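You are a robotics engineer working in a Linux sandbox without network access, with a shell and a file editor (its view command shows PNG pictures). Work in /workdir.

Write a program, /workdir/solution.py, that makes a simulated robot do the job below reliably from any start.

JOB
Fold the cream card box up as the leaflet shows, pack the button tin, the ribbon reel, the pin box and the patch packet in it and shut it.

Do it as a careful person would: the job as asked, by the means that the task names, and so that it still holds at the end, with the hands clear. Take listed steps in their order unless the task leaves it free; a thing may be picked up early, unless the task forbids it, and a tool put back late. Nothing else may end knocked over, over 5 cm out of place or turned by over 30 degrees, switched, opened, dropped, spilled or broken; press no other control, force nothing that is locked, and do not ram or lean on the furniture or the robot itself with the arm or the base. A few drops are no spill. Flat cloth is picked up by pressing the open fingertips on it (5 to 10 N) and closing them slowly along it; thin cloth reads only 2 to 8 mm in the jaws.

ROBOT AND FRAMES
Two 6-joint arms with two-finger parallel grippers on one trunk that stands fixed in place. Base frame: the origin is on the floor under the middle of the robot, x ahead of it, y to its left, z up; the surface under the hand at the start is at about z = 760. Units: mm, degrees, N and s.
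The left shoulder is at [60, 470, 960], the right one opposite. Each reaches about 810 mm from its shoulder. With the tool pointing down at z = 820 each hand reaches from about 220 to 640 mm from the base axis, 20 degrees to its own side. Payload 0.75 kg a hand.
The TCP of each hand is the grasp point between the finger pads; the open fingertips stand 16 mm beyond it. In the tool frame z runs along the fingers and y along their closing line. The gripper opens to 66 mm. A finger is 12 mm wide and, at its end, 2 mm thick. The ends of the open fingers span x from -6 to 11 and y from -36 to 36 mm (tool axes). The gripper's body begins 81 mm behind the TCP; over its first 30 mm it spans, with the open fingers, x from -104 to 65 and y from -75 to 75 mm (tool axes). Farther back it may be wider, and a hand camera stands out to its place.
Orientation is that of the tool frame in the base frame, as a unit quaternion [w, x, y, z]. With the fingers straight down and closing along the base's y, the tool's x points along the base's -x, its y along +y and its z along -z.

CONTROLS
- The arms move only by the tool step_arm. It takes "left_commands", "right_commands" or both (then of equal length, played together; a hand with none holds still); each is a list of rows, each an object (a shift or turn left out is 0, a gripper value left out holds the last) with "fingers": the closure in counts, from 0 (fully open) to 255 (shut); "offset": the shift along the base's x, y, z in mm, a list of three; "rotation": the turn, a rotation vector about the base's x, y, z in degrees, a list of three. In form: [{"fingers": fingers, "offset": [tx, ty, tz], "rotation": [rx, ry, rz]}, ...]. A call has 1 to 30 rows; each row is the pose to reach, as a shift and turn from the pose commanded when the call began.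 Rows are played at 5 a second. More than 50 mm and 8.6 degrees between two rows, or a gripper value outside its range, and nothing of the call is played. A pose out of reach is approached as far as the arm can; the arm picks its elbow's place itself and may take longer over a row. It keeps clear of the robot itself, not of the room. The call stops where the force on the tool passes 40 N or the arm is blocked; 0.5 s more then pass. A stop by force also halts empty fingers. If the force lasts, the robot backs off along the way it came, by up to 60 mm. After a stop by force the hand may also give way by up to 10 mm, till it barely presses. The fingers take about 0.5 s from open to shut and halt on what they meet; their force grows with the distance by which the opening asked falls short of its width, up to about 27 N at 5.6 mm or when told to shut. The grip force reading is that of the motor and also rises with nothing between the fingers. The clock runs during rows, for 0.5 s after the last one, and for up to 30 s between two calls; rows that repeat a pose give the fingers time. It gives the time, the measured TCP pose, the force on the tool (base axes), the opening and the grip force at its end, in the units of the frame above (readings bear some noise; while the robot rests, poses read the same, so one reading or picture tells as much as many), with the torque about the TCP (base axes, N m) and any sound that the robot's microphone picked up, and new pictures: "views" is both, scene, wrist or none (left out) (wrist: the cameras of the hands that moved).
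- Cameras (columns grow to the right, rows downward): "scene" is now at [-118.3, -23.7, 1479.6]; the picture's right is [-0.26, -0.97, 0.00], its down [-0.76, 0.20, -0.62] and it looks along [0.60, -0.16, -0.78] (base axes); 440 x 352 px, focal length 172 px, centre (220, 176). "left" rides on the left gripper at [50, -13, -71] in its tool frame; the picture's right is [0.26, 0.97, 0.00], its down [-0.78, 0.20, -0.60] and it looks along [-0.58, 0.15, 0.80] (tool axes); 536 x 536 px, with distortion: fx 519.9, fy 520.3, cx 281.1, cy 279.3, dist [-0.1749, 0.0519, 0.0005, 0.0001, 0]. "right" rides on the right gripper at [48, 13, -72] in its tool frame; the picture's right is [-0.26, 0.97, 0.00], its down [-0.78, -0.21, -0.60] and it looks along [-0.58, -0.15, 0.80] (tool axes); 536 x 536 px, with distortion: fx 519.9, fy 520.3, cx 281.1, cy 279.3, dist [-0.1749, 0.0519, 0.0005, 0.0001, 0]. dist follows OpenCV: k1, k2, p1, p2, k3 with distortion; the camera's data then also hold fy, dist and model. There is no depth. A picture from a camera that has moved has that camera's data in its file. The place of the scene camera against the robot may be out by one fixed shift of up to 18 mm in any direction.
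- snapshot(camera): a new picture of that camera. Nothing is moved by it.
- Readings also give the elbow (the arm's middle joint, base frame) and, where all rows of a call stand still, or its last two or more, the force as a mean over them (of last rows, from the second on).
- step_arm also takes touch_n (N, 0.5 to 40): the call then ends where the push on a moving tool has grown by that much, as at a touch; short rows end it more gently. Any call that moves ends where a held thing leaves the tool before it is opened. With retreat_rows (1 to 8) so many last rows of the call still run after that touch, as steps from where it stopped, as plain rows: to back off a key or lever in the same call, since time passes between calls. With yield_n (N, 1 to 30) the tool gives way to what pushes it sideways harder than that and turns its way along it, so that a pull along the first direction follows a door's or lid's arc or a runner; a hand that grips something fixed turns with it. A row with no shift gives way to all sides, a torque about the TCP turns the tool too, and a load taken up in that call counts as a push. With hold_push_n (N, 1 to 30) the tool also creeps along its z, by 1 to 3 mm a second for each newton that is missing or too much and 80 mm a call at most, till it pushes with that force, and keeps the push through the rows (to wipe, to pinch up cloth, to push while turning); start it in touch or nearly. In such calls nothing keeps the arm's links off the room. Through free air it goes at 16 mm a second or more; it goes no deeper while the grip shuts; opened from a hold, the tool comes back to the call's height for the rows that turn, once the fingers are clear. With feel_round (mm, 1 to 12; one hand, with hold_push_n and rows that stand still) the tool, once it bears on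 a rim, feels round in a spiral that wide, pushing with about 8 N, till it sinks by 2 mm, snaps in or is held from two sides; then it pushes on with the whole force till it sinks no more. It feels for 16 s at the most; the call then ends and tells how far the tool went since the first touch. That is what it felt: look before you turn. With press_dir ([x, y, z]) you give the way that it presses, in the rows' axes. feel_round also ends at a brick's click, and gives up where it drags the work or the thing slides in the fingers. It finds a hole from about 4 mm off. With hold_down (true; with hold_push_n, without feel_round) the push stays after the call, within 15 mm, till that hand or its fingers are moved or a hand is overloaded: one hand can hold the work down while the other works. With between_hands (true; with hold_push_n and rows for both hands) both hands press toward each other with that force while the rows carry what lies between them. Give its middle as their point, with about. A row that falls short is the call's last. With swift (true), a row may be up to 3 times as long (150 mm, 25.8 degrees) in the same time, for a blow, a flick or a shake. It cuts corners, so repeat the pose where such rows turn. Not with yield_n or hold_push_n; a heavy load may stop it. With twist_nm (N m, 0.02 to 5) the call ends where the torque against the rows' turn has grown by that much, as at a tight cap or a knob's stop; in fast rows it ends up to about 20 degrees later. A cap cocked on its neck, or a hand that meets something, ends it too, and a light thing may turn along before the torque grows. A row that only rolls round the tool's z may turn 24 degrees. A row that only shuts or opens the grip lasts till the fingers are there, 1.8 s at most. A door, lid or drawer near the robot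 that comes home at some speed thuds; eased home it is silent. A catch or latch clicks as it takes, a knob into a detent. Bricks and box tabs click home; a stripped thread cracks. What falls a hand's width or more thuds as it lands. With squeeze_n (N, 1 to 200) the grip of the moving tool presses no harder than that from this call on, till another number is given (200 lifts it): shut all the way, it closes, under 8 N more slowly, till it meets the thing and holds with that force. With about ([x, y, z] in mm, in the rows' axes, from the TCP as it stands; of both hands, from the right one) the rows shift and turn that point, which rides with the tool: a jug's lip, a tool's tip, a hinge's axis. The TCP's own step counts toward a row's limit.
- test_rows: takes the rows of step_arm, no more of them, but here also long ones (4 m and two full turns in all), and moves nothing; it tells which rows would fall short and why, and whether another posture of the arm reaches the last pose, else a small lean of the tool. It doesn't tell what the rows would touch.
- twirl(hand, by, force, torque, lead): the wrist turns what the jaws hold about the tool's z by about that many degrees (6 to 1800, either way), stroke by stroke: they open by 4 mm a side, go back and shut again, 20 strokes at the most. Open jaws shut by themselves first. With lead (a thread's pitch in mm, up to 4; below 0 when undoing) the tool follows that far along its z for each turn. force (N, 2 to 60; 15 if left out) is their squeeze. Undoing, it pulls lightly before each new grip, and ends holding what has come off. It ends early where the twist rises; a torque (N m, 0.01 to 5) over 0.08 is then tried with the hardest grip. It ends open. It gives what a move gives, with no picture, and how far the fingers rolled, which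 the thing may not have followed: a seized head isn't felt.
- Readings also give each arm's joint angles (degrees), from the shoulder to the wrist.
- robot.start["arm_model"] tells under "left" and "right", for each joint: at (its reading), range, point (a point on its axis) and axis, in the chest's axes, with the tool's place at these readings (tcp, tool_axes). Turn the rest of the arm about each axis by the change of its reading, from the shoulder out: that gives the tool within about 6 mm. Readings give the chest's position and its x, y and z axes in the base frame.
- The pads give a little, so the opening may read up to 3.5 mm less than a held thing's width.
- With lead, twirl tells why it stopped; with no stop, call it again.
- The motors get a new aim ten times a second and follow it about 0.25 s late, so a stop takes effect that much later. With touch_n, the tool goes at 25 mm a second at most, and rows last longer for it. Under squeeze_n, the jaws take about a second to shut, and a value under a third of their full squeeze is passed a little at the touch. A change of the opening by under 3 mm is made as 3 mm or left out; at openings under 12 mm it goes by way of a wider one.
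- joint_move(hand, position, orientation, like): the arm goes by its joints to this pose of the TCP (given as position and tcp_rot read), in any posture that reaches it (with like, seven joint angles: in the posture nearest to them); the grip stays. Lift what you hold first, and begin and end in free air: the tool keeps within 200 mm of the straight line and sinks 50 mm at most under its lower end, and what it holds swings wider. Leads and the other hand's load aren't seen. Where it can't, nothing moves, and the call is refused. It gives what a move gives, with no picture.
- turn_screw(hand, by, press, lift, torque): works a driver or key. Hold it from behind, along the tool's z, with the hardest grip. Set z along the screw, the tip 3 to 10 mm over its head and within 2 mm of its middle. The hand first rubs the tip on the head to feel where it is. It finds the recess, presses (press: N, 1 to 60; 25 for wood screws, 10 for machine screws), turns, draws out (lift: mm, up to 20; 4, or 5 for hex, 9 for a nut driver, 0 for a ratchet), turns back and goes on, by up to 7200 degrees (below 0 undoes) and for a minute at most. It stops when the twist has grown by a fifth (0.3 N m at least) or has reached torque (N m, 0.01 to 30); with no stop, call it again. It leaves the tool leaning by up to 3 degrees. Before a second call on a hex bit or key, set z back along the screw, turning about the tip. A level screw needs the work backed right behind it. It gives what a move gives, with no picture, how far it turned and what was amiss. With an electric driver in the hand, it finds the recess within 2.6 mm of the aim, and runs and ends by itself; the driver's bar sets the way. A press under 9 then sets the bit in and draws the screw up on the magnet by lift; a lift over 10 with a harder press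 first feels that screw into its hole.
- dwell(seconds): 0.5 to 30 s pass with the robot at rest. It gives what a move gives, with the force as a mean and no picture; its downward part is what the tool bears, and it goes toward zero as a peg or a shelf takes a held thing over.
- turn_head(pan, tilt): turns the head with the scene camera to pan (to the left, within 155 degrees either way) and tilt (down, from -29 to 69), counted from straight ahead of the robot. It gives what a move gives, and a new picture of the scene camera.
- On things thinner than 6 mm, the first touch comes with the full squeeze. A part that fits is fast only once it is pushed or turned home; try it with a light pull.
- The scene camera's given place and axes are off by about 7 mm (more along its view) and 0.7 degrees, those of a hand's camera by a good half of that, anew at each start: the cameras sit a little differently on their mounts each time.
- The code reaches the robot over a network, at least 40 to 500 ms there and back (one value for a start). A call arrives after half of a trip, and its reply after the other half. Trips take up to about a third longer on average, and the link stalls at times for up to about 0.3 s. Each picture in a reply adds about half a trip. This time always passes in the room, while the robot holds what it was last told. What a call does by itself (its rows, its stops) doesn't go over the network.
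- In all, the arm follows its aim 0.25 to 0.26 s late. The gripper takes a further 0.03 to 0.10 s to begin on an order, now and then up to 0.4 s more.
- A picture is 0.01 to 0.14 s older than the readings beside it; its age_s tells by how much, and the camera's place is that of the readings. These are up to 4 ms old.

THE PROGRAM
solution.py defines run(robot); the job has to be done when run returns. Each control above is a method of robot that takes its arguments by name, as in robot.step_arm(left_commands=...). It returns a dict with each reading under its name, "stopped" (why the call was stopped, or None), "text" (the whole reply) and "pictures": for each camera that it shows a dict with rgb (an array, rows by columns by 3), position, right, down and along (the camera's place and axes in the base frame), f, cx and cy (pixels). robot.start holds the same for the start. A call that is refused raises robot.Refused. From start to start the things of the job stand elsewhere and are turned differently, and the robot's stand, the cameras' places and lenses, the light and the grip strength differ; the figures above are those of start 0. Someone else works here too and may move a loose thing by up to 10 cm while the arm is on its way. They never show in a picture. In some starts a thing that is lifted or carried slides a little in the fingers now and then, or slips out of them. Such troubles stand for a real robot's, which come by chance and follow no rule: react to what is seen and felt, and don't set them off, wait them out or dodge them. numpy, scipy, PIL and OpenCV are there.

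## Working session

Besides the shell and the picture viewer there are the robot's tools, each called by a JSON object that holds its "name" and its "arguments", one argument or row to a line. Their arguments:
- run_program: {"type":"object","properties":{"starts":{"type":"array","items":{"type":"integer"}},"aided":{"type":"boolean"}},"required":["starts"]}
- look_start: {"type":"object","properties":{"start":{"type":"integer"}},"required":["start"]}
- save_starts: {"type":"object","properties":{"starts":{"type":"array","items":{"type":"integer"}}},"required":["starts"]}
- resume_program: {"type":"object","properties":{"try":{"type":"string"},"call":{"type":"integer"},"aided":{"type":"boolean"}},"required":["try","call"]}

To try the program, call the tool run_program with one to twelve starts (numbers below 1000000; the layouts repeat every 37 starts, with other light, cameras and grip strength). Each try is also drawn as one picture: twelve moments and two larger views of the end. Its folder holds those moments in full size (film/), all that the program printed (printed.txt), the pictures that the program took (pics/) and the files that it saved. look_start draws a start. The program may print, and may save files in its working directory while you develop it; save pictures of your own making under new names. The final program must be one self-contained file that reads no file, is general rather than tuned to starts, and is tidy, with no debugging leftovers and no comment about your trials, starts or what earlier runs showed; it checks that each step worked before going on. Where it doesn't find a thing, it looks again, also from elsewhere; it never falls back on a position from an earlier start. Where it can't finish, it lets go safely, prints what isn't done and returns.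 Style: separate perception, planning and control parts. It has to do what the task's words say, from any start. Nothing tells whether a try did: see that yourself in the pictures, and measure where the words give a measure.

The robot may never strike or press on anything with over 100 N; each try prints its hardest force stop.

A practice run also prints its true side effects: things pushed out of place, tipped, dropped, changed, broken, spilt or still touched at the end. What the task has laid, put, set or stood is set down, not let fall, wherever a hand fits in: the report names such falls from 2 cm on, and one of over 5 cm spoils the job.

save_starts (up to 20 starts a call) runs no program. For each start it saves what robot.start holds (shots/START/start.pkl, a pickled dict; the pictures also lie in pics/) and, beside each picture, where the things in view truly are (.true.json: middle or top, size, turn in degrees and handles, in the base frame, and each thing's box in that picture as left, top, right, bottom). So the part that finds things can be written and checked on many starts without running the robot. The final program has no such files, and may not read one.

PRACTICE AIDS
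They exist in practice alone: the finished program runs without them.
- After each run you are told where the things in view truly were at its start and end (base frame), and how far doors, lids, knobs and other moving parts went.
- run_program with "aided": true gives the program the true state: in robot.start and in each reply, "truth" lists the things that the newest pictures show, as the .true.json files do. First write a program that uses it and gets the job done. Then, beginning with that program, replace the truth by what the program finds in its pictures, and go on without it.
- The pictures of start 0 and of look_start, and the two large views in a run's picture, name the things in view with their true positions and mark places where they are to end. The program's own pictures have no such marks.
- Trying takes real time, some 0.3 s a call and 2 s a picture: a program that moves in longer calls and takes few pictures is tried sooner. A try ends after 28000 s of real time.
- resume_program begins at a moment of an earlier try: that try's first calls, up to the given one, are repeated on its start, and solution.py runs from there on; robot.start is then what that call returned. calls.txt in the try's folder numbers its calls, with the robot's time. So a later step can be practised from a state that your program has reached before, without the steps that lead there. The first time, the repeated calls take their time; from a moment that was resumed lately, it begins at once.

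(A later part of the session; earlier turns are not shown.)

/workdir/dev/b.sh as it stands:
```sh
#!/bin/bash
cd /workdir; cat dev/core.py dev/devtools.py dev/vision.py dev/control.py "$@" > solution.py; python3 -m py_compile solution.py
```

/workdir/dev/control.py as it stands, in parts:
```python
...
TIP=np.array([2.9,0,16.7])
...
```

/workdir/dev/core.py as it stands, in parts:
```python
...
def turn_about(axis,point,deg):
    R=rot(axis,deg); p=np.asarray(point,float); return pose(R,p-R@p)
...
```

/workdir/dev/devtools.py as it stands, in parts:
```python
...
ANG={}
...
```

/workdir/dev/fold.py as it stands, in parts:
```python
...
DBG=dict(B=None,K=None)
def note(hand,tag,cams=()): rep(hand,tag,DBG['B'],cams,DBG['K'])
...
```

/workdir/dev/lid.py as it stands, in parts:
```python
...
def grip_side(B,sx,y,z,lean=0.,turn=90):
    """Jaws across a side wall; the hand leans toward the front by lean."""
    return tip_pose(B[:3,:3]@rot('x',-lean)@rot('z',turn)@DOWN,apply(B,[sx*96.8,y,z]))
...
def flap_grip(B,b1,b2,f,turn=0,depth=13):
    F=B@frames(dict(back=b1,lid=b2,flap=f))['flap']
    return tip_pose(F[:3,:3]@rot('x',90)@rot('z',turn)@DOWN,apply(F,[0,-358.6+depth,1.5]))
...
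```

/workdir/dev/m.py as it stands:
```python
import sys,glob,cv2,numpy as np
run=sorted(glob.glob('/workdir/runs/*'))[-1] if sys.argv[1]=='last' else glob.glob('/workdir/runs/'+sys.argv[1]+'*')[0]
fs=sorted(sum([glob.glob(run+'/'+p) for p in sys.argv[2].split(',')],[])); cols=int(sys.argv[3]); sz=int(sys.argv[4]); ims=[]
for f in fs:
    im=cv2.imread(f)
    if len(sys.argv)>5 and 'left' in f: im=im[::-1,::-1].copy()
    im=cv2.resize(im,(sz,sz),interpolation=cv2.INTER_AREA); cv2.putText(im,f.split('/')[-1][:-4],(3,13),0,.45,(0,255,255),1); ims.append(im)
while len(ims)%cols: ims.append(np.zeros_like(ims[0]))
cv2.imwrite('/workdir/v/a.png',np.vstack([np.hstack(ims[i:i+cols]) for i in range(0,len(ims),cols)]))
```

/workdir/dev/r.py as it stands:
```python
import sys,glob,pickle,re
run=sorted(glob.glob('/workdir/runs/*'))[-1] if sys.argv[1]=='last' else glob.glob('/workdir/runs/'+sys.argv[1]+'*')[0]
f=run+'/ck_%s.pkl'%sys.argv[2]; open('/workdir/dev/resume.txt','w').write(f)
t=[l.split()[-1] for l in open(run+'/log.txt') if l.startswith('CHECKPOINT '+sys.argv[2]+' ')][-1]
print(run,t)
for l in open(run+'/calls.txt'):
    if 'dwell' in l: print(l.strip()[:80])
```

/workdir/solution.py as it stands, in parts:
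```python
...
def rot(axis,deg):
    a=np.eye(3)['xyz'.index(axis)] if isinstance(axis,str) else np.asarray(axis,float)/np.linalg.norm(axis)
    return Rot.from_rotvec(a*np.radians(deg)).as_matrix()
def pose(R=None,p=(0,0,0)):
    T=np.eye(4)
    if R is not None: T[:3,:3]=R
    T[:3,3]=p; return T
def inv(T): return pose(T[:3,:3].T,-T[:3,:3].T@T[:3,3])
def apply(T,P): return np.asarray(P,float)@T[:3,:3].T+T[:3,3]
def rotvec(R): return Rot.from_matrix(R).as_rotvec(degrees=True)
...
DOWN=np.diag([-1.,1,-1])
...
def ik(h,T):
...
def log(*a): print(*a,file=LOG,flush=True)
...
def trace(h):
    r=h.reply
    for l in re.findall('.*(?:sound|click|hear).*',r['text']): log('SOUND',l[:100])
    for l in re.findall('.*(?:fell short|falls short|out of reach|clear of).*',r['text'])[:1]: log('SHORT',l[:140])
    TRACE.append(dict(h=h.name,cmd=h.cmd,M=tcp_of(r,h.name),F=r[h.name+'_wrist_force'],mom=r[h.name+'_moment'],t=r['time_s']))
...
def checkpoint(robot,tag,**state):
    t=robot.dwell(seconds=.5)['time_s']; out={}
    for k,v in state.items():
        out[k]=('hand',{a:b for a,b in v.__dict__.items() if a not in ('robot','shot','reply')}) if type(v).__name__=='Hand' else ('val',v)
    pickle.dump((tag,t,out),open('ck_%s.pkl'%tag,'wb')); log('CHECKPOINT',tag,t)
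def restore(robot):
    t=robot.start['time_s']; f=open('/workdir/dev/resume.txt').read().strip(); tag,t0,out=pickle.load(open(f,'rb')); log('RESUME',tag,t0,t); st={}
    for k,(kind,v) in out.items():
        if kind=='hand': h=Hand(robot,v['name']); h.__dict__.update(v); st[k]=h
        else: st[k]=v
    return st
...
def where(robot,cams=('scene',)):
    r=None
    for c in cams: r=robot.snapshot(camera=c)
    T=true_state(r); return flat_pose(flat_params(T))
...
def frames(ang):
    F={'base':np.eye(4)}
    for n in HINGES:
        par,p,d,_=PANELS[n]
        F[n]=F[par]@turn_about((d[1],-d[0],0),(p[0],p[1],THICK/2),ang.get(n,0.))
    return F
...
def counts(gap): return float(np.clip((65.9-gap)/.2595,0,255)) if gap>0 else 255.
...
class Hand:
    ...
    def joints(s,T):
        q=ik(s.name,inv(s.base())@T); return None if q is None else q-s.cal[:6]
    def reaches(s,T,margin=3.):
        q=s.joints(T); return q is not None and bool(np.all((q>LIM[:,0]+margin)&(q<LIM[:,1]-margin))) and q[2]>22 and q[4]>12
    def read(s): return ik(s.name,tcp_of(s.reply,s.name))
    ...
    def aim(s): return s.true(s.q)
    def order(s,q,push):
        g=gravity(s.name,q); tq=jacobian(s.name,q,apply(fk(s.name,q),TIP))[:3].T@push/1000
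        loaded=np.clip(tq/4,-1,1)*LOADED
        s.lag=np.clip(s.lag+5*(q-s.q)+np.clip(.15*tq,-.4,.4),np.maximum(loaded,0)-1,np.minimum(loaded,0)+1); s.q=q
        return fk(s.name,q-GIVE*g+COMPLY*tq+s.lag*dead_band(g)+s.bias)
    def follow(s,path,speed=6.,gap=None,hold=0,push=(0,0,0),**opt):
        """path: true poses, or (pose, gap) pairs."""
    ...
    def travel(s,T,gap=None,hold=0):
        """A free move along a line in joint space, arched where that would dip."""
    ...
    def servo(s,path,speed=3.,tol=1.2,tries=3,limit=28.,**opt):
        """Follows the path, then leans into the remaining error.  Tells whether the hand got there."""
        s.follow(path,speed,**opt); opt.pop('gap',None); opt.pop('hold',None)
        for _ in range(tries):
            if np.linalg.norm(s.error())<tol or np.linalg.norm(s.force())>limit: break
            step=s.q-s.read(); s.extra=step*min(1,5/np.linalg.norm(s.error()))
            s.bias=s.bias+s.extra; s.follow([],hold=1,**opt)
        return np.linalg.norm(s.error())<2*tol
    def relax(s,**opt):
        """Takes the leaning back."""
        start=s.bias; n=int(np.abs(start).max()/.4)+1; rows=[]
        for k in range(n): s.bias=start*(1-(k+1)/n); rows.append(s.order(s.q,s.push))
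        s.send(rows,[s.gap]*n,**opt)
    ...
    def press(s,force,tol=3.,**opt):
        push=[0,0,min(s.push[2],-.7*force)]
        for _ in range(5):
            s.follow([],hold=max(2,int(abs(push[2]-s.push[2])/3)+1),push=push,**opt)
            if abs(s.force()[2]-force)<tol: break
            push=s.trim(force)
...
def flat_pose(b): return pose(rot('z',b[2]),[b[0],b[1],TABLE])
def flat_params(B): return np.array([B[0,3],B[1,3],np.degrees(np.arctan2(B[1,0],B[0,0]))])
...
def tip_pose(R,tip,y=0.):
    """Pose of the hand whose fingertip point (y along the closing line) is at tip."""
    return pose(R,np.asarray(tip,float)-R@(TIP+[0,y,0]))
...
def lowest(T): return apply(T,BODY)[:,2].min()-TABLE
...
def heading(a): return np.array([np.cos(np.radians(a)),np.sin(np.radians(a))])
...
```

{"name": "resume_program", "arguments": {
  "try": "044_start19",
  "call": 734,
  "aided": true
}}

```text
start 19: the program ran to its end; ended at 1104 s after 27 calls; force stops 0; side effects: kit lid is still touched; kit right side is still touched; kit flap is still touched; picture: runs/045_start19/film.png
truly, at the start (base frame, mm): cream card box middle [395.0, -300.0, 761.0], turned 180.0 degrees; button tin middle [425.0, 136.0, 774.0], turned -106.0 degrees; cream card box inside top [395.0, -302.0, 763.0], turned 180.0 degrees; ribbon reel middle [319.0, 77.0, 774.0], turned -106.0 degrees; pin box middle [402.0, 53.0, 773.0], turned -106.0 degrees; patch packet middle [342.0, 160.0, 774.0], turned -106.0 degrees; cream card box left side middle [517.0, -300.0, 761.0], turned to -0.0 degrees (shut 90.0, open 0.0); cream card box front wall middle [395.0, -183.0, 761.0], turned to -0.0 degrees (shut 90.0, open 0.0); cream card box back wall middle [395.0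, -418.0, 761.0], turned to -0.0 degrees (shut 90.0, open 0.0); cream card box left front ear middle [517.0, -183.0, 761.0], turned to -0.0 degrees (shut 90.0, open 0.0); cream card box wall top middle [395.0, -154.0, 761.0], turned to 0.0 degrees (shut 90.0, open 0.0); cream card box left back ear middle [517.0, -417.0, 761.0], turned to 0.0 degrees (shut 90.0, open 0.0); cream card box right side middle [273.0, -300.0, 761.0], turned to 0.0 degrees (shut 90.0, open 0.0); leaflet middle [673.0, -370.0, 893.0], turned -97.0 degrees; cream card box inner wall middle [395.0, -126.0, 761.0], turned to 0.0 degrees (shut 90.0, open 0.0); wooden tray middle [372.0, 107.0, 766.0], turned -106.0 degrees
truly, at the end (base frame, mm): cream card box middle [387.0, -218.0, 761.0], turned -174.0 degrees; cream card box inside top [387.0, -220.0, 763.0], turned -174.0 degrees; ribbon reel middle [319.0, 77.0, 774.0], turned -106.0 degrees; patch packet middle [342.0, 160.0, 774.0], turned -106.0 degrees; cream card box right side middle [290.0, -229.0, 787.0], turned to 88.2 degrees (shut 90.0, open 0.0); cream card box lid middle [391.0, -258.0, 878.0], turned to 46.8 degrees (shut 90.0, open 0.0); cream card box right front ear middle [309.0, -138.0, 788.0], turned to 90.1 degrees (shut 90.0, open 0.0); cream card box lid flap middle [384.0, -192.0, 961.0], turned to -11.8 degrees (shut 90.0, open 0.0); cream card box right lid wing middle [291.0, -253.0, 868.0], turned to 70.6 degrees (shut 90.0, open 0.0); cream card box inner wall middle [377.0, -134.0, 789.0], turned to 100.7 degrees (shut 90.0, open 0.0); cream card box wall top middle [377.0, -130.0, 813.0], turned to 78.3 degrees (shut 90.0, open 0.0); cream card box front wall middle [377.0, -127.0, 787.0], turned to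 89.6 degrees (shut 90.0, open 0.0); cream card box left lid wing middle [489.0, -232.0, 868.0], turned to 65.4 degrees (shut 90.0, open 0.0); cream card box right back ear middle [328.0, -314.0, 788.0], turned to 89.1 degrees (shut 90.0, open 0.0); cream card box back wall middle [397.0, -312.0, 787.0], turned to 84.1 degrees (shut 90.0, open 0.0); cream card box left back ear middle [465.0, -299.0, 788.0], turned to 89.1 degrees (shut 90.0, open 0.0)
truly, parts that move: cream card box left side turns from 90 (shut) to 0 (open) degrees: -0 at the start, -0 to 88.9 on the way, 88.7 at the end; cream card box front wall turns from 90 (shut) to 0 (open) degrees: -0 at the start, -0 to 89.6 on the way, 89.6 at the end; cream card box back wall turns from 90 (shut) to 0 (open) degrees: -0 at the start, -0 to 84.1 on the way, 84.1 at the end; cream card box left front ear turns from 90 (shut) to 0 (open) degrees: -0 at the start, -0 to -0 on the way, -0 at the end; cream card box wall top turns from 90 (shut) to 0 (open) degrees: 0 at the start, 0 to 85.6 on the way, 78.3 at the end; cream card box left back ear turns from 90 (shut) to 0 (open) degrees: 0 at the start, 0 to 89.1 on the way, 89.1 at the end; cream card box right side turns from 90 (shut) to 0 (open) degrees: 0 at the start, 0 to 89.9 on the way, 88.2 at the end; cream card box inner wall turns from 90 (shut) to 0 (open) degrees: 0 at the start, 0 to 100.7 on the way, 100.7 at the end
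```

```bash
cd /workdir; cat $(ls -d runs/* | tail -1)/log.txt | cut -c1-220; python3 dev/m.py last 'd*end*.jpg' 2 500
```

```text
RESUME raised 1075.5 1075.5
55/28 [-0.2 -137.6 167.3] [-0.2 -137.6 167.3] F [2.6 -1.3 -1.2] g0.0/25.9 (-5.4 3.5 -0.0|0.1 -0.0 0.5) flap=49.8 back=52.8 lid=31.6 wing-=75.6 wing+=69.2
75/28 [0.5 -78.1 173.4] [0.5 -78.1 173.4] F [2.5 -1.0 -0.8] g0.0/25.3 (-5.4 3.4 -0.1|0.1 -0.1 0.5) flap=49.8 back=67.0 lid=38.9 wing-=75.6 wing+=69.2
92/26 [-0.4 -33.9 163.7] [-0.4 -33.9 163.7] F [-0.5 -1.0 -1.4] g0.0/25.4 (-5.3 3.4 -0.1|0.0 -0.1 0.5) flap=49.7 back=78.7 lid=43.1 wing-=75.6 wing+=69.2
95/32 [1.3 -16.8 155.7] [1.3 -16.8 155.7] F [-4.2 -4.3 4.2] g0.0/25.4 (-5.1 3.7 -0.3|-0.0 -0.0 0.6) flap=8.7 back=81.1 lid=47.8 wing-=75.5 wing+=69.2
95/38 [5.7 -10.4 154.2] [5.7 -10.4 154.2] F [-9.0 -11.6 17.5] g0.0/25.0 (-1.5 7.1 -0.3|0.0 0.1 2.4) flap=-2.2 back=82.2 lid=48.0 wing-=71.2 wing+=67.5
95/44 [12.1 -2.8 153.2] [12.1 -2.8 153.2] F [-9.9 -15.4 29.3] g0.0/25.1 (4.2 13.6 -0.2|-0.0 0.1 5.2) flap=-9.0 back=83.2 lid=47.5 wing-=70.6 wing+=65.8
end [12.1 -2.8 153.2] [12.1 -2.8 153.2] F [-9.9 -15.4 29.3] g0.0/25.1 (4.2 13.6 -0.2|0.1 0.1 5.2) flap=-9.9 back=83.5 lid=47.3 wing-=70.6 wing+=65.5
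CHECKPOINT pushed 1104.1
```

View /workdir/v/a.png

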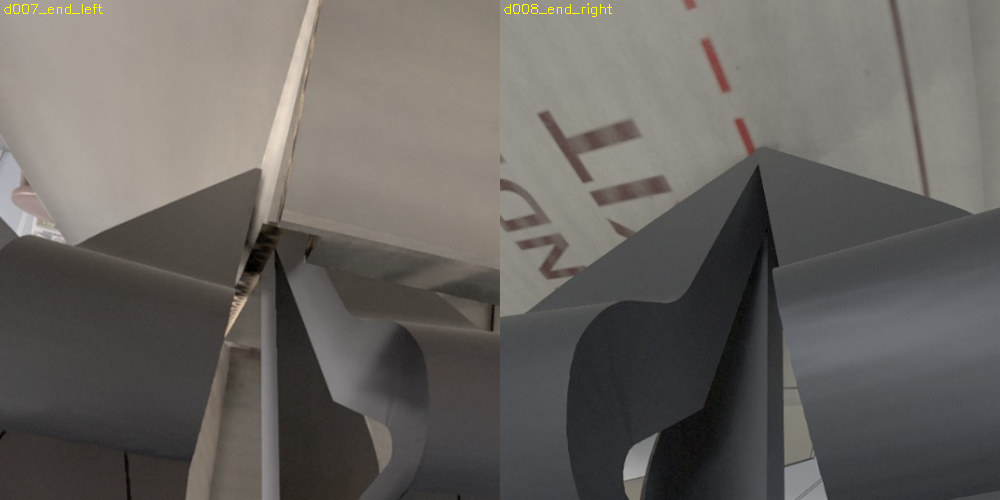

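```bash
cd /workdir; cat >> dev/lid.py <<'E'
def duet(a,path_a,b,path_b,push_a=(0,0,0),push_b=(0,0,0),**opt):
    """One row for each pair of poses."""
    rows={}; last={}
    for h,path,push in ((a,path_a,push_a),(b,path_b,push_b)):
        h.push=np.array(push,float); Ts=[h.order(h.joints(T),h.push) for T in path]; last[h]=Ts[-1]
        rows[h.name+'_commands']=[dict(offset=[float(v) for v in T[:3,3]-h.cmd[:3,3]],rotation=[float(v) for v in rotvec(T[:3,:3]@h.cmd[:3,:3].T)],fingers=counts(h.gap)) for T in Ts]
    r=a.robot.step_arm(**rows,**opt)
    for h in (a,b): h.reply=r; h.cmd=last[h]
    trace(a)
    if r['stopped']: log('STOP duet',r['stopped'][:80])
def wing_point(B,b1,b2,sx,angle,s,w,out=0.):
    n='wing+' if sx>0 else 'wing-'
    return apply(B@frames({'back':b1,'lid':b2,n:angle})[n],[sx*(91.5+w),-142.7-s,1.5-out])
def wing_grip(B,b1,b2,pitch,angle=94): return tip_pose(B[:3,:3]@rot('x',pitch-90)@rot('z',-90)@DOWN,wing_point(B,b1,b2,-1,angle,132,17))
def wing_push(B,b1,b2,angle,lean=38,out=0.): return tip_pose(B[:3,:3]@rot('y',lean)@DOWN,wing_point(B,b1,b2,1,angle,122,30,3+out))
E
cat > dev/e17.py <<'E'
def run(robot):
    st=restore(robot); R,L,OFF,B=st['R'],st['L'],st['OFF'],st['B']; DBG['B']=B=OFF@where(robot,('right','scene'))
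    DBG['K']=['back','lid','flap','wing+','wing-']
    G=lambda *a: pose(None,45*B[:3,0])@flap_grip(B,*a)
    R.follow([G(38,26,50)@pose(None,[0,0,-50])],20); R.servo([G(38,26,50)],8); R.follow([],gap=0,hold=5,squeeze_n=27)
    R.follow([G(60,28,40),G(80,30,25),G(76,42,18)],10); note(R,'held',('scene',))
    L.follow([],hold=5); L.follow([],gap=30,hold=3); L.follow([L.aim@pose(None,[0,0,-100])],15); note(R,'alone',('scene',))
    T=wing_grip(B,76,42,-5); log(L.joints(T)); L.travel(T@pose(None,[0,-8,-80]),56); note(L,'before',('left','scene'))
    L.servo([T@pose(None,[0,-8,0])],8); note(L,'in',('left',)); L.follow([(T,10)],2); L.follow([],gap=0,hold=4,squeeze_n=27); note(L,'pinch',('left','scene'))
    checkpoint(robot,'wingpinch',R=R,L=L,OFF=OFF,B=B)
    R.follow([],gap=30,hold=3); R.follow([R.aim@pose(None,[0,0,-50])],10); note(R,'off',('scene',))
    R.travel(pose(None,[30,0,130])@wing_push(B,76,42,65,out=15),0); R.follow([wing_push(B,76,42,65,out=15)],15)
    R.servo([wing_push(B,76,42,a) for a in (70,85,100)],3); note(R,'pushed',('right','scene','left'))
    for a,b in (((76,42),(82,46)),((82,46),(86,52)),((86,52),(88,57))):
        S=np.linspace(a,b,6)[1:]
        duet(R,[wing_push(B,*s,100) for s in S],L,[wing_grip(B,*s,-5) for s in S],push_b=(0,0,-3)); note(L,'down',('scene',)); note(R,' R')
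    note(R,'end',('right','left'))
    checkpoint(robot,'hooked',R=R,L=L,OFF=OFF,B=B)
E
dev/b.sh dev/fold.py dev/lid.py dev/e17.py; python3 dev/r.py 044 raised | tail -1
cat > /tmp/t.py <<'E'
import os; os.chdir('/tmp')
exec(open('/workdir/solution.py').read())
B=flat_pose([383,-233,1])
for T in (wing_grip(B,76,42,-5)@pose(None,[0,-8,-80]),wing_grip(B,76,42,-5),wing_grip(B,88,57,-5)): print(T[:3,3],T[:3,2],ik('left',T),lowest(T))
for T in (pose(None,[30,0,130])@wing_push(B,76,42,65,out=15),wing_push(B,76,42,65,out=15),wing_push(B,88,57,100)): print(T[:3,3],T[:3,2],ik('right',T),lowest(T))
E
python3 /tmp/t.py
```

```text
734 1075.5 s dwell
[ 283.5 -165.1  914.2] [ 0.  -1.   0.1] [ -63.2   50.9   82.5 -147.5   53.7  156.9] 82.41538199282661
[ 292.9 -244.6  921.2] [ 0.  -1.   0.1] [ -66.    64.1   52.5 -141.4   38.6  145.9] 89.38784141263932
[ 292.  -193.1  875.9] [ 0.  -1.   0.1] [ -63.8   60.7   70.3 -147.1   51.4  155.7] 44.11043039542005
[ 546.6 -260.  1051.1] [-0.6 -0.  -0.8] None 273.98971576770896
[ 516.6 -260.   921.1] [-0.6 -0.  -0.8] None 143.98971576770884
[ 484.4 -207.3  869.4] [-0.6 -0.  -0.8] None 92.30139391920818
```

```bash
cd /workdir; sed -i 's/lean=38,out=0.): return tip_pose(B\[:3,:3\]@rot(.y.,lean)@DOWN,wing_point(B,b1,b2,1,angle,122,30,3+out))/lean=29,out=0.): return tip_pose(B[:3,:3]@rot("y",lean)@DOWN,wing_point(B,b1,b2,1,angle,115,40,5+out))/' dev/lid.py; python3 - <<'E'
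s=open('/workdir/dev/e17.py').read()
s=s.replace("    G=lambda","    L.follow([],hold=5); M=flat_pose([358,-232,-12])@inv(B); L.servo([M@L.aim],4); L.press(15); DBG['B']=B=OFF@where(robot,('right','scene')); log(flat_params(B))\n    G=lambda")
s=s.replace("pose(None,[30,0,130])@wing_push(B,76,42,65,out=15)","pose(None,[0,-30,110])@wing_push(B,76,42,65,out=10)").replace("out=15","out=10").replace("(70,85,100)","(70,85,97)").replace("*s,100)","*s,97)")
open('/workdir/dev/e17.py','w').write(s)
E
dev/b.sh dev/fold.py dev/lid.py dev/e17.py
cat > /tmp/t.py <<'E'
import os; os.chdir('/tmp')
exec(open('/workdir/solution.py').read())
B=flat_pose([358,-232,-12])
for T in (grip_side(B,-1,35,32,40,-90),wing_grip(B,76,42,-5)@pose(None,[0,-8,-80]),wing_grip(B,76,42,-5),wing_grip(B,88,57,-5)): print(T[:3,3],T[:3,2],ik('left',T),lowest(T))
for T in (pose(None,45*B[:3,0])@flap_grip(B,76,42,18),pose(None,[0,-30,110])@wing_push(B,76,42,65,out=10),wing_push(B,76,42,65,out=10),wing_push(B,88,57,100)): print(T[:3,3],T[:3,2],ik('right',T),lowest(T))
E
python3 /tmp/t.py
```

```text
[ 272.4 -169.3  806.7] [-0.1 -0.6 -0.8] [-65.   58.3  52.7 -36.   41.1  58.7] 26.563607028603315
[ 276.3 -143.4  914.2] [-0.2 -1.   0.1] [ -58.4   51.4   81.4 -128.9   62.   145. ] 82.41538199282661
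[ 267.6 -223.1  921.2] [-0.2 -1.   0.1] [ -63.4   62.3   56.2 -125.8   50.   134.3] 89.38784141263932
[ 278.3 -172.7  875.9] [-0.2 -1.   0.1] [ -59.9   60.7   70.1 -129.4   59.9  144.1] 44.11043039542005
[ 407.1 -231.4  996.4] [-0.1 -0.7 -0.7] [ 45.2  39.1  54.7 -28.  123.8  49.4] 198.65121647004014
[ 482.9 -312.5 1021.9] [-0.5  0.1 -0.9] [ 14.9  40.2  41.   15.3 124.2  32.6] 244.09760234298767
[ 482.9 -282.5  911.9] [-0.5  0.1 -0.9] [ 17.9  43.1  56.8  14.5 105.3  30.6] 134.09760234298767
[ 460.9 -229.3  858.9] [-0.5  0.1 -0.9] [24.  46.  61.9 16.6 96.  34.2] 81.0733963283352
```

{"name": "resume_program", "arguments": {
  "try": "044_start19",
  "call": 734,
  "aided": true
}}

```text
start 19: the program ran to its end; ended at 1141 s after 52 calls; force stops 2, the hardest at 46 N; side effects: kit flap is still touched; kit right dust is still touched; kit roll is still touched; kit does not stay where it was left; picture: runs/046_start19/film.png
truly, at the start (base frame, mm): cream card box middle [395.0, -300.0, 761.0], turned 180.0 degrees; button tin middle [425.0, 136.0, 774.0], turned -106.0 degrees; cream card box inside top [395.0, -302.0, 763.0], turned 180.0 degrees; ribbon reel middle [319.0, 77.0, 774.0], turned -106.0 degrees; pin box middle [402.0, 53.0, 773.0], turned -106.0 degrees; patch packet middle [342.0, 160.0, 774.0], turned -106.0 degrees; cream card box left side middle [517.0, -300.0, 761.0], turned to -0.0 degrees (shut 90.0, open 0.0); cream card box front wall middle [395.0, -183.0, 761.0], turned to -0.0 degrees (shut 90.0, open 0.0); cream card box back wall middle [395.0, -418.0, 761.0], turned to -0.0 degrees (shut 90.0, open 0.0); cream card box left front ear middle [517.0, -183.0, 761.0], turned to -0.0 degrees (shut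 90.0, open 0.0); cream card box wall top middle [395.0, -154.0, 761.0], turned to 0.0 degrees (shut 90.0, open 0.0); cream card box left back ear middle [517.0, -417.0, 761.0], turned to 0.0 degrees (shut 90.0, open 0.0); cream card box right side middle [273.0, -300.0, 761.0], turned to 0.0 degrees (shut 90.0, open 0.0); leaflet middle [673.0, -370.0, 893.0], turned -97.0 degrees; cream card box inner wall middle [395.0, -126.0, 761.0], turned to 0.0 degrees (shut 90.0, open 0.0); wooden tray middle [372.0, 107.0, 766.0], turned -106.0 degrees
truly, at the end (base frame, mm): cream card box middle [385.0, -203.0, 776.0], turned 157.0 degrees; cream card box inside top [385.0, -205.0, 778.0], turned 157.0 degrees; ribbon reel middle [319.0, 77.0, 774.0], turned -106.0 degrees; patch packet middle [342.0, 160.0, 774.0], turned -106.0 degrees; cream card box right lid wing middle [278.0, -223.0, 858.0], turned to 59.2 degrees (shut 90.0, open 0.0); cream card box lid flap middle [404.0, -220.0, 930.0], turned to -46.2 degrees (shut 90.0, open 0.0); cream card box right side middle [302.0, -168.0, 817.0], turned to 91.6 degrees (shut 90.0, open 0.0); cream card box lid middle [367.0, -276.0, 853.0], turned to 115.3 degrees (shut 90.0, open 0.0); cream card box left lid wing middle [467.0, -304.0, 828.0], turned to 48.2 degrees (shut 90.0, open 0.0); cream card box wall top middle [427.0, -125.0, 827.0], turned to 79.7 degrees (shut 90.0, open 0.0); cream card box inner wall middle [422.0, -127.0, 803.0], turned to 99.4 degrees (shut 90.0, open 0.0); cream card box left side middle [477.0, -242.0, 787.0], turned to 88.6 degrees (shut 90.0, open 0.0); cream card box front wall middle [424.0, -120.0, 802.0], turned to 89.5 degrees (shut 90.0, open 0.0); cream card box back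 wall middle [342.0, -310.0, 786.0], turned to 23.4 degrees (shut 90.0, open 0.0); cream card box left front ear middle [485.0, -150.0, 792.0], turned to 89.9 degrees (shut 90.0, open 0.0); leaflet middle [673.0, -370.0, 893.0], turned -97.0 degrees
truly, parts that move: cream card box left side turns from 90 (shut) to 0 (open) degrees: -0 at the start, -0 to 88.7 on the way, 88.6 at the end; cream card box front wall turns from 90 (shut) to 0 (open) degrees: -0 at the start, -0 to 89.6 on the way, 89.5 at the end; cream card box back wall turns from 90 (shut) to 0 (open) degrees: -0 at the start, -0 to 70.3 on the way, 23.4 at the end; cream card box left front ear turns from 90 (shut) to 0 (open) degrees: -0 at the start, -0 to 89.9 on the way, 89.9 at the end; cream card box wall top turns from 90 (shut) to 0 (open) degrees: 0 at the start, 0 to 81.7 on the way, 79.7 at the end; cream card box left back ear turns from 90 (shut) to 0 (open) degrees: 0 at the start, 0 to 88 on the way, 79.6 at the end; cream card box right side turns from 90 (shut) to 0 (open) degrees: 0 at the start, 0 to 91.7 on the way, 91.6 at the end; cream card box inner wall turns from 90 (shut) to 0 (open) degrees: 0 at the start, 0 to 99.4 on the way, 99.4 at the end
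```

```bash
cd /workdir; cat $(ls -d runs/* | tail -1)/log.txt | cut -c1-220; python3 dev/m.py last 'd*left.jpg,d*right.jpg' 4 380
```

```text
RESUME raised 1075.5 1075.5
[ 360.3 -235.3  -12.7]
held [45.0 -3.8 222.7] [45.0 -2.6 221.4] F [-2.8 -3.3 0.2] g1.8/33.3 (-5.7 1.6 -0.2|0.1 0.0 0.5) flap=18.3 back=69.8 lid=48.9 wing-=75.6 wing+=69.2
alone [45.0 -3.8 222.7] [45.0 -2.6 221.4] F [-2.8 -3.3 0.2] g1.8/33.3 (-5.4 1.2 0.1|-0.1 -0.0 0.7) flap=18.0 back=69.8 lid=48.8 wing-=75.6 wing+=69.2
[ -63.5   62.    57.2 -126.5   49.7  133.4]
before [-127.2 49.2 152.7] [-71.4 48.6 153.2] F [-0.6 -0.5 0.4] g55.8/0.1 (-5.5 1.3 -0.4|-0.0 -0.1 0.7) flap=17.9 back=70.2 lid=48.8 wing-=75.6 wing+=69.2
in [-126.8 -25.3 150.2] [-71.0 -25.5 149.3] F [2.0 -4.3 -2.8] g55.8/0.0 (-5.5 1.2 -0.2|-0.0 -0.1 0.7) flap=17.9 back=70.3 lid=48.8 wing-=75.6 wing+=69.2
pinch [-92.0 -24.3 157.5] [-90.0 -24.3 157.5] F [-1.7 2.2 0.2] g2.0/33.4 (-5.0 1.5 -0.0|0.0 0.1 0.9) flap=18.7 back=70.2 lid=48.6 wing-=89.5 wing+=69.2
CHECKPOINT wingpinch 1117.2
SHORT right hand out of reach, approached as far as the arm can: row 1 (row 1: joint 5 at its end (1 is at the shoulder); short by 6.0 mm and 0.0 
off [44.7 -9.1 234.0] [44.6 11.5 212.3] F [-2.8 -4.3 0.0] g29.9/0.1 (-4.0 1.1 0.0|-0.2 0.1 0.6) flap=39.5 back=70.1 lid=48.6 wing-=89.4 wing+=69.2
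STOP stopped in row 4 (right hand): the force on the tool passed 
pushed [115.6 -27.4 182.0] [115.7 -24.5 182.3] F [13.6 -1.3 30.0] g2.9/28.0 (2.6 14.8 31.2|1.2 18.9 -7.4) flap=-45.9 back=20.9 lid=112.1 wing-=68.6 wing+=59.3
STOP duet stopped in row 5 (right hand): the force on the tool passed its limit at 40 N (t
down [-72.6 3.3 149.3] [-63.3 3.7 147.4] F [-2.2 6.4 0.4] g9.5/32.7 (4.5 20.5 26.5|1.3 16.0 -8.7) flap=-46.7 back=21.9 lid=115.2 wing-=61.9 wing+=50.7
 R [107.8 -11.2 173.0] [108.0 -8.1 173.2] F [0.8 -0.2 6.4] g3.1/28.9 (4.4 20.5 26.5|1.3 15.9 -8.8) flap=-46.7 back=21.9 lid=115.3 wing-=61.8 wing+=50.5
down [-73.0 16.4 137.4] [-64.8 16.7 135.9] F [0.8 -1.1 4.9] g8.3/32.5 (10.8 30.7 20.2|1.1 12.1 -9.8) flap=-46.1 back=22.4 lid=115.0 wing-=61.6 wing+=50.8
 R [104.3 0.3 172.7] [104.5 3.5 173.0] F [-9.2 -4.1 19.0] g3.2/29.9 (10.7 30.6 20.2|1.1 12.2 -9.8) flap=-46.1 back=22.4 lid=115.0 wing-=61.6 wing+=50.8
down [-74.3 25.2 126.8] [-66.1 25.5 125.5] F [-0.5 -0.9 7.3] g8.3/33.4 (16.0 36.4 15.4|0.8 9.2 -10.4) flap=-44.8 back=23.0 lid=115.3 wing-=59.8 wing+=48.8
 R [101.7 9.8 170.4] [102.0 13.7 170.8] F [-12.5 -5.7 27.8] g4.0/31.7 (15.9 36.3 15.6|0.8 9.3 -10.4) flap=-44.7 back=23.0 lid=115.3 wing-=60.0 wing+=49.0
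end [101.7 9.8 170.4] [102.0 13.7 170.8] F [-12.5 -5.7 27.8] g4.0/31.7 (16.3 36.5 15.3|0.8 9.1 -10.3) flap=-45.2 back=23.1 lid=115.3 wing-=59.6 wing+=48.6
CHECKPOINT hooked 1141.3
```

View /workdir/v/a.png

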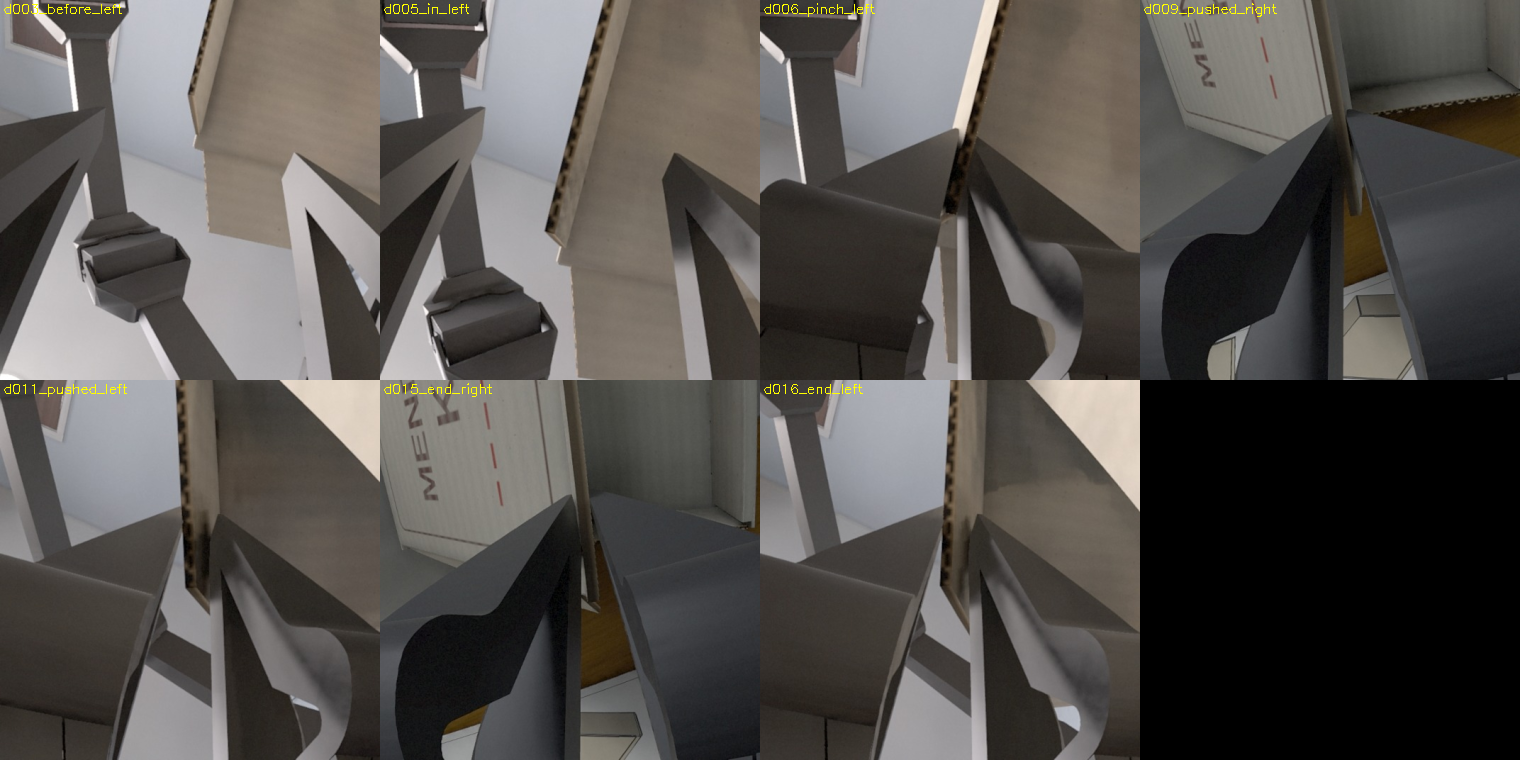

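```bash
cd /workdir; cat > dev/e18.py <<'E'
def run(robot):
    st=restore(robot); R,L,OFF,B=st['R'],st['L'],st['OFF'],st['B']; DBG['B']=B; where(robot,('right','scene'))
    DBG['K']=['back','lid','flap','wing+','wing-']
    R.follow([],gap=44,hold=3); T=R.aim@pose(None,[0,0,-12]); T=turn_about(B[:3,0],apply(T,TIP),14)@T
    U=pose(None,B[:3,:3]@[10,5,40])@turn_about(B[:3,0],apply(T,TIP),20)@T; log(R.joints(T),R.joints(U))
    R.follow([T,U],8); note(R,'off',('scene',))
    P=lambda a,out=0: wing_push(B,70,48,a,out=out)
    V=pose(B[:3,:3]@rot('y',10)@DOWN,P(65,15)[:3,3]+[0,0,110]); log(R.joints(V))
    R.follow([(V,0)],15); R.follow([P(65,10)],15); note(R,'beside',('right',))
    R.servo([P(a) for a in (70,85,97)],3); note(R,'pushed',('right','scene','left'))
    if ANG['wing+']<80: return
    for a,b in (((70,48),(78,48)),((78,48),(83,52)),((83,52),(87,58))):
        S=np.linspace(a,b,6)[1:]
        duet(R,[wing_push(B,*s,97) for s in S],L,[wing_grip(B,*s,-5) for s in S],push_b=(0,0,-3)); note(L,'down',('scene',)); note(R,' R')
    note(R,'end',('right','left'))
    checkpoint(robot,'hooked',R=R,L=L,OFF=OFF,B=B)
E
dev/b.sh dev/fold.py dev/lid.py dev/e18.py; python3 dev/r.py 046 wingpinch | tail -2
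```

```text
767 1117.2 s dwell
786 1141.3 s dwell
```

{"name": "resume_program", "arguments": {
  "try": "046_start19",
  "call": 767,
  "aided": true
}}

```text
start 19: the program ran to its end; ended at 1141 s after 24 calls; force stops 0; side effects: kit right dust is still touched; kit left dust is still touched; picture: runs/047_start19/film.png
truly, at the start (base frame, mm): cream card box middle [395.0, -300.0, 761.0], turned 180.0 degrees; button tin middle [425.0, 136.0, 774.0], turned -106.0 degrees; cream card box inside top [395.0, -302.0, 763.0], turned 180.0 degrees; ribbon reel middle [319.0, 77.0, 774.0], turned -106.0 degrees; pin box middle [402.0, 53.0, 773.0], turned -106.0 degrees; patch packet middle [342.0, 160.0, 774.0], turned -106.0 degrees; cream card box left side middle [517.0, -300.0, 761.0], turned to -0.0 degrees (shut 90.0, open 0.0); cream card box front wall middle [395.0, -183.0, 761.0], turned to -0.0 degrees (shut 90.0, open 0.0); cream card box back wall middle [395.0, -418.0, 761.0], turned to -0.0 degrees (shut 90.0, open 0.0); cream card box left front ear middle [517.0, -183.0, 761.0], turned to -0.0 degrees (shut 90.0, open 0.0); cream card box wall top middle [395.0, -154.0, 761.0], turned to 0.0 degrees (shut 90.0, open 0.0); cream card box left back ear middle [517.0, -417.0, 761.0], turned to 0.0 degrees (shut 90.0, open 0.0); cream card box right side middle [273.0, -300.0, 761.0], turned to 0.0 degrees (shut 90.0, open 0.0); leaflet middle [673.0, -370.0, 893.0], turned -97.0 degrees; cream card box inner wall middle [395.0, -126.0, 761.0], turned to 0.0 degrees (shut 90.0, open 0.0); wooden tray middle [372.0, 107.0, 766.0], turned -106.0 degrees
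truly, at the end (base frame, mm): cream card box middle [351.0, -235.0, 762.0], turned 165.0 degrees; ribbon reel middle [319.0, 77.0, 774.0], turned -106.0 degrees; patch packet middle [342.0, 160.0, 774.0], turned -106.0 degrees; cream card box left lid wing middle [436.0, -271.0, 856.0], turned to 92.0 degrees (shut 90.0, open 0.0); cream card box right lid wing middle [258.0, -224.0, 856.0], turned to 87.7 degrees (shut 90.0, open 0.0); cream card box left side middle [445.0, -260.0, 787.0], turned to 88.7 degrees (shut 90.0, open 0.0); cream card box left front ear middle [439.0, -167.0, 788.0], turned to 89.9 degrees (shut 90.0, open 0.0); cream card box right side middle [257.0, -211.0, 787.0], turned to 89.5 degrees (shut 90.0, open 0.0); cream card box lid flap middle [365.0, -179.0, 925.0], turned to 39.6 degrees (shut 90.0, open 0.0); cream card box lid middle [343.0, -263.0, 869.0], turned to 52.4 degrees (shut 90.0, open 0.0); cream card box wall top middle [373.0, -150.0, 813.0], turned to 81.7 degrees (shut 90.0, open 0.0); cream card box inner wall middle [372.0, -154.0, 789.0], turned to 97.4 degrees (shut 90.0, open 0.0); cream card box front wall middle [374.0, -147.0, 787.0], turned to 89.5 degrees (shut 90.0, open 0.0); cream card box left back ear middle [395.0, -339.0, 788.0], turned to 89.4 degrees (shut 90.0, open 0.0); leaflet middle [673.0, -370.0, 893.0], turned -97.0 degrees; wooden tray middle [372.0, 107.0, 766.0], turned -106.0 degrees
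truly, parts that move: cream card box left side turns from 90 (shut) to 0 (open) degrees: -0 at the start, -0 to 88.7 on the way, 88.7 at the end; cream card box front wall turns from 90 (shut) to 0 (open) degrees: -0 at the start, -0 to 89.5 on the way, 89.5 at the end; cream card box back wall turns from 90 (shut) to 0 (open) degrees: -0 at the start, -0 to 86.9 on the way, 86.9 at the end; cream card box left front ear turns from 90 (shut) to 0 (open) degrees: -0 at the start, -0 to 89.9 on the way, 89.9 at the end; cream card box wall top turns from 90 (shut) to 0 (open) degrees: 0 at the start, 0 to 81.7 on the way, 81.7 at the end; cream card box left back ear turns from 90 (shut) to 0 (open) degrees: 0 at the start, 0 to 89.4 on the way, 89.4 at the end; cream card box right side turns from 90 (shut) to 0 (open) degrees: 0 at the start, 0 to 89.9 on the way, 89.5 at the end; cream card box inner wall turns from 90 (shut) to 0 (open) degrees: 0 at the start, 0 to 97.4 on the way, 97.4 at the end
```

```bash
cd /workdir; cat $(ls -d runs/* | tail -1)/log.txt | cut -c1-200; python3 dev/m.py last 'd*left.jpg,d*right.jpg' 5 300
```

```text
RESUME wingpinch 1117.2 1117.2
[ 42.6  31.5  59.9 -18.  115.5  55.8] [ 37.1  21.   63.9  -6.6 105.2  52.9]
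off [54.6 -8.7 275.3] [54.8 34.0 266.2] F [4.7 2.3 2.0] g43.7/0.0 (-3.7 1.2 0.2|-0.1 0.1 0.5) flap=39.5 wing-=89.3 lid=48.6 wing+=69.2 back=70.1
[ 20.   27.3  58.8   6.9 103.2  38. ]
beside [120.7 -28.9 132.1] [120.7 -28.9 132.1] F [-4.7 -0.3 -1.0] g0.0/0.1 (-3.3 1.2 0.2|-0.0 0.1 0.3) flap=39.5 wing-=89.2 lid=48.6 wing+=69.2 back=70.1
pushed [90.0 -19.2 133.7] [90.0 -19.2 133.7] F [0.6 -0.8 -1.7] g0.0/0.0 (-7.9 -2.6 0.2|0.1 0.0 -0.5) flap=39.5 wing-=89.1 lid=48.4 wing+=99.9 back=70.2
down [-96.2 -10.9 149.5] [-94.4 -10.9 149.4] F [2.4 -5.9 0.0] g1.8/33.4 (-8.3 -2.4 -0.1|0.1 -0.1 -1.4) flap=39.5 wing-=88.0 lid=49.3 wing+=93.4 back=75.1
 R [91.3 -4.1 118.2] [91.3 -4.1 118.2] F [-2.7 -1.0 0.7] g0.0/0.0 (-8.3 -2.4 -0.2|0.1 -0.1 -1.4) flap=39.5 wing-=88.0 lid=49.3 wing+=93.4 back=75.0
down [-96.4 6.8 135.3] [-94.4 6.8 135.2] F [1.1 -4.3 0.2] g2.0/33.3 (-8.8 -2.7 -0.1|-0.0 -0.1 -1.7) flap=39.5 wing-=87.7 lid=51.8 wing+=93.7 back=80.6
 R [90.8 9.8 102.3] [90.8 9.8 102.3] F [-2.6 -1.5 1.3] g0.0/0.0 (-8.8 -2.6 -0.0|0.1 -0.1 -1.7) flap=39.5 wing-=87.7 lid=51.8 wing+=93.7 back=80.6
down [-96.2 22.1 121.6] [-94.2 22.1 121.5] F [-0.8 -2.8 3.9] g2.0/32.7 (-9.1 -2.4 -0.0|0.0 -0.1 -2.0) flap=39.6 wing-=87.7 lid=52.4 wing+=92.3 back=86.9
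 R [91.1 20.9 83.1] [91.1 20.9 83.1] F [-2.3 -2.4 0.5] g0.0/0.0 (-9.1 -2.4 -0.0|0.0 -0.1 -2.0) flap=39.6 wing-=87.7 lid=52.4 wing+=92.4 back=86.9
end [91.1 20.9 83.1] [91.1 20.9 83.1] F [-2.3 -2.4 0.5] g0.0/0.0 (-9.2 -2.4 0.1|-0.0 -0.1 -2.0) flap=39.6 wing-=87.7 lid=52.4 wing+=92.2 back=86.9
CHECKPOINT hooked 1140.9
```

```bash
cd /workdir; cat >> dev/lid.py <<'E'
def across(B,x,rear,front,turn=0,lean=0.):
    """Pose and gap with the fingertips at two points (y, z) of the box's cross section."""
    d=np.subtract(front,rear); mid=np.add(front,rear)/2
    return tip_pose(B[:3,:3]@rot('x',np.degrees(np.arctan2(d[1],d[0])))@rot('y',lean)@rot('z',turn)@DOWN,apply(B,[x,*mid])),float(np.linalg.norm(d))
def section(name,y,out=0.,**ang): return apply(frames(ang)[name],[0,y,-out])[1:]
def back_hold(B,b1,e,out=0.):
    a=dict(back=b1,lid=180-e-b1); rear=section('back',-130,out,**a); 
    return across(B,20,rear,section('lid',-142.7-50,out,**a))
def flap_push(B,e,f,turn,lean,out=0.,tilt=48,gap=30):
    P=section('flap',-316-25,out,back=89,lid=91-e,flap=f)
    return across(B,-35,P+gap*heading(180-tilt),P,turn,lean)
E
cat > dev/e19.py <<'E'
def run(robot):
    st=restore(robot); R,L,OFF,B=st['R'],st['L'],st['OFF'],st['B']; DBG['B']=B=OFF@where(robot,('right','left','scene'))
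    DBG['K']=['back','lid','flap','wing+','wing-']
    R.relax(); R.follow([pose(None,B[:3,:3]@[18,0,0])@R.aim],5); R.follow([pose(None,B[:3,:3]@[0,-40,90])@R.aim],15); note(L,'free',('scene',))
    T,g=back_hold(B,87,41); R.travel(T@pose(None,[0,0,-90]),g); R.follow([T@pose(None,[0,0,-8])],10); R.servo([T],2); R.follow([back_hold(B,89,37)],2,hold=2); note(R,'back',('right','scene'))
    L.follow([],gap=20,hold=3); L.follow([L.aim@pose(None,[0,0,-100])],10); note(R,'Lout',('scene',))
    for e in (30,24):
        R.servo([back_hold(B,90,e)],2,limit=15); note(R,'e%d'%e,('scene',))
    checkpoint(robot,'backed',R=R,L=L,OFF=OFF,B=B)
    DBG['B']=B=OFF@where(robot,('right','left','scene')); e=180-ANG['back']-ANG['lid']
    opts=[(t,l) for l in (0,12,-12) for t in (0,180) if all(L.reaches(flap_push(B,*a,t,l)[0]) and L.joints(flap_push(B,*a,t,l)[0])[4]>24 for a in ((e,40),(e,105),(8,100)))]; log(opts); t,l=opts[0]
    P=lambda *a,**k: flap_push(B,*a,t,l,**k)
    L.travel(P(e,40)[0]@pose(None,[0,0,-70]),30); L.follow([P(e,40,out=5)],10); note(L,'at',('left','scene'))
    for f in (60,80,95,108):
        L.servo([P(e,f)],3,limit=15); note(L,'f%d'%f,('scene',))
    for e2 in (18,14,10,8):
        L.servo([P(e2,108-(18-e2))],3,limit=15); note(L,'e%d'%e2,('scene',))
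    note(L,'in',('left','right'))
    R.follow([back_hold(B,90,5)],2); R.press(12); note(R,'R',('scene',))
    L.relax(); L.follow([L.aim@pose(None,[0,0,-40])],5); note(L,'off',('scene',))
    top=lambda z: across(B,-20,np.array([62,z])+heading(132),[62,z],t,l)[0]
    L.follow([(top(105),0)],8); L.follow([top(56)],3)
    for f in (12,22): L.press(f); note(L,'press',('scene',))
    L.follow([top(100)],4); R.relax(); R.follow([R.aim@pose(None,[0,0,-80])],5); robot.dwell(seconds=5); note(R,'end',('scene','left','right'))
E
dev/b.sh dev/fold.py dev/lid.py dev/e19.py; python3 dev/r.py 047 hooked | tail -1
cat > /tmp/t.py <<'E'
import os; os.chdir('/tmp')
exec(open('/workdir/solution.py').read())
B=flat_pose([357,-238,-15])
for a in ((87,41),(90,24),(90,5)):
    T,g=back_hold(B,*a); print(T[:3,3],T[:3,2],g,ik('right',T),lowest(T))
for t in (0,180):
  for a in ((24,40),(24,108),(8,100)):
    T,g=flap_push(B,*a,t,0); print(T[:3,3],T[:3,2],g,ik('left',T),lowest(T))
E
python3 /tmp/t.py
```

```text
791 1140.9 s dwell
[ 356.  -330.1  833.7] [ 0.2  0.8 -0.6] 59.942759527552994 [ -2.4  15.2 141.3  82.9  50.  -59.4] 34.984264276101726
[ 358.5 -320.9  830.6] [ 0.2  0.6 -0.8] 57.89950882688899 [  7.3   9.9 137.9  66.6  36.8 -34.6] 35.56906413533443
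[ 360.2 -314.5  825. ] [ 0.1  0.3 -0.9] 54.43776093079343 [ 17.6   9.4 131.6  32.6  32.2   5.8] 36.725403060782355
[ 350.  -140.1  900.1] [-0.2 -0.7 -0.7] 29.99999999999999 [-54.9  53.3  47.7 -45.3  53.4 -20.3] 101.923840368593
[ 344.7 -159.8  880.8] [-0.2 -0.7 -0.7] 30.000000000000007 [-56.4  59.   40.3 -43.9  53.6 -23.1] 82.66662703080522
[ 347.3 -150.3  834.1] [-0.2 -0.7 -0.7] 30.000000000000007 [-55.7  60.6  46.4 -48.5  48.8 -15.4] 35.966999950922514
[ 344.4 -138.6  900.1] [-0.2 -0.7 -0.7] 29.99999999999999 [-55.2  52.   50.3 -45.8  52.3 160.5] 101.923840368593
[ 339.1 -158.3  880.8] [-0.2 -0.7 -0.7] 30.000000000000007 [-56.8  57.5  43.4 -44.5  52.2 157.9] 82.66662703080522
[ 341.7 -148.8  834.1] [-0.2 -0.7 -0.7] 30.000000000000007 [-56.   59.3  49.1 -49.3  47.7 165.6] 35.966999950922514
```

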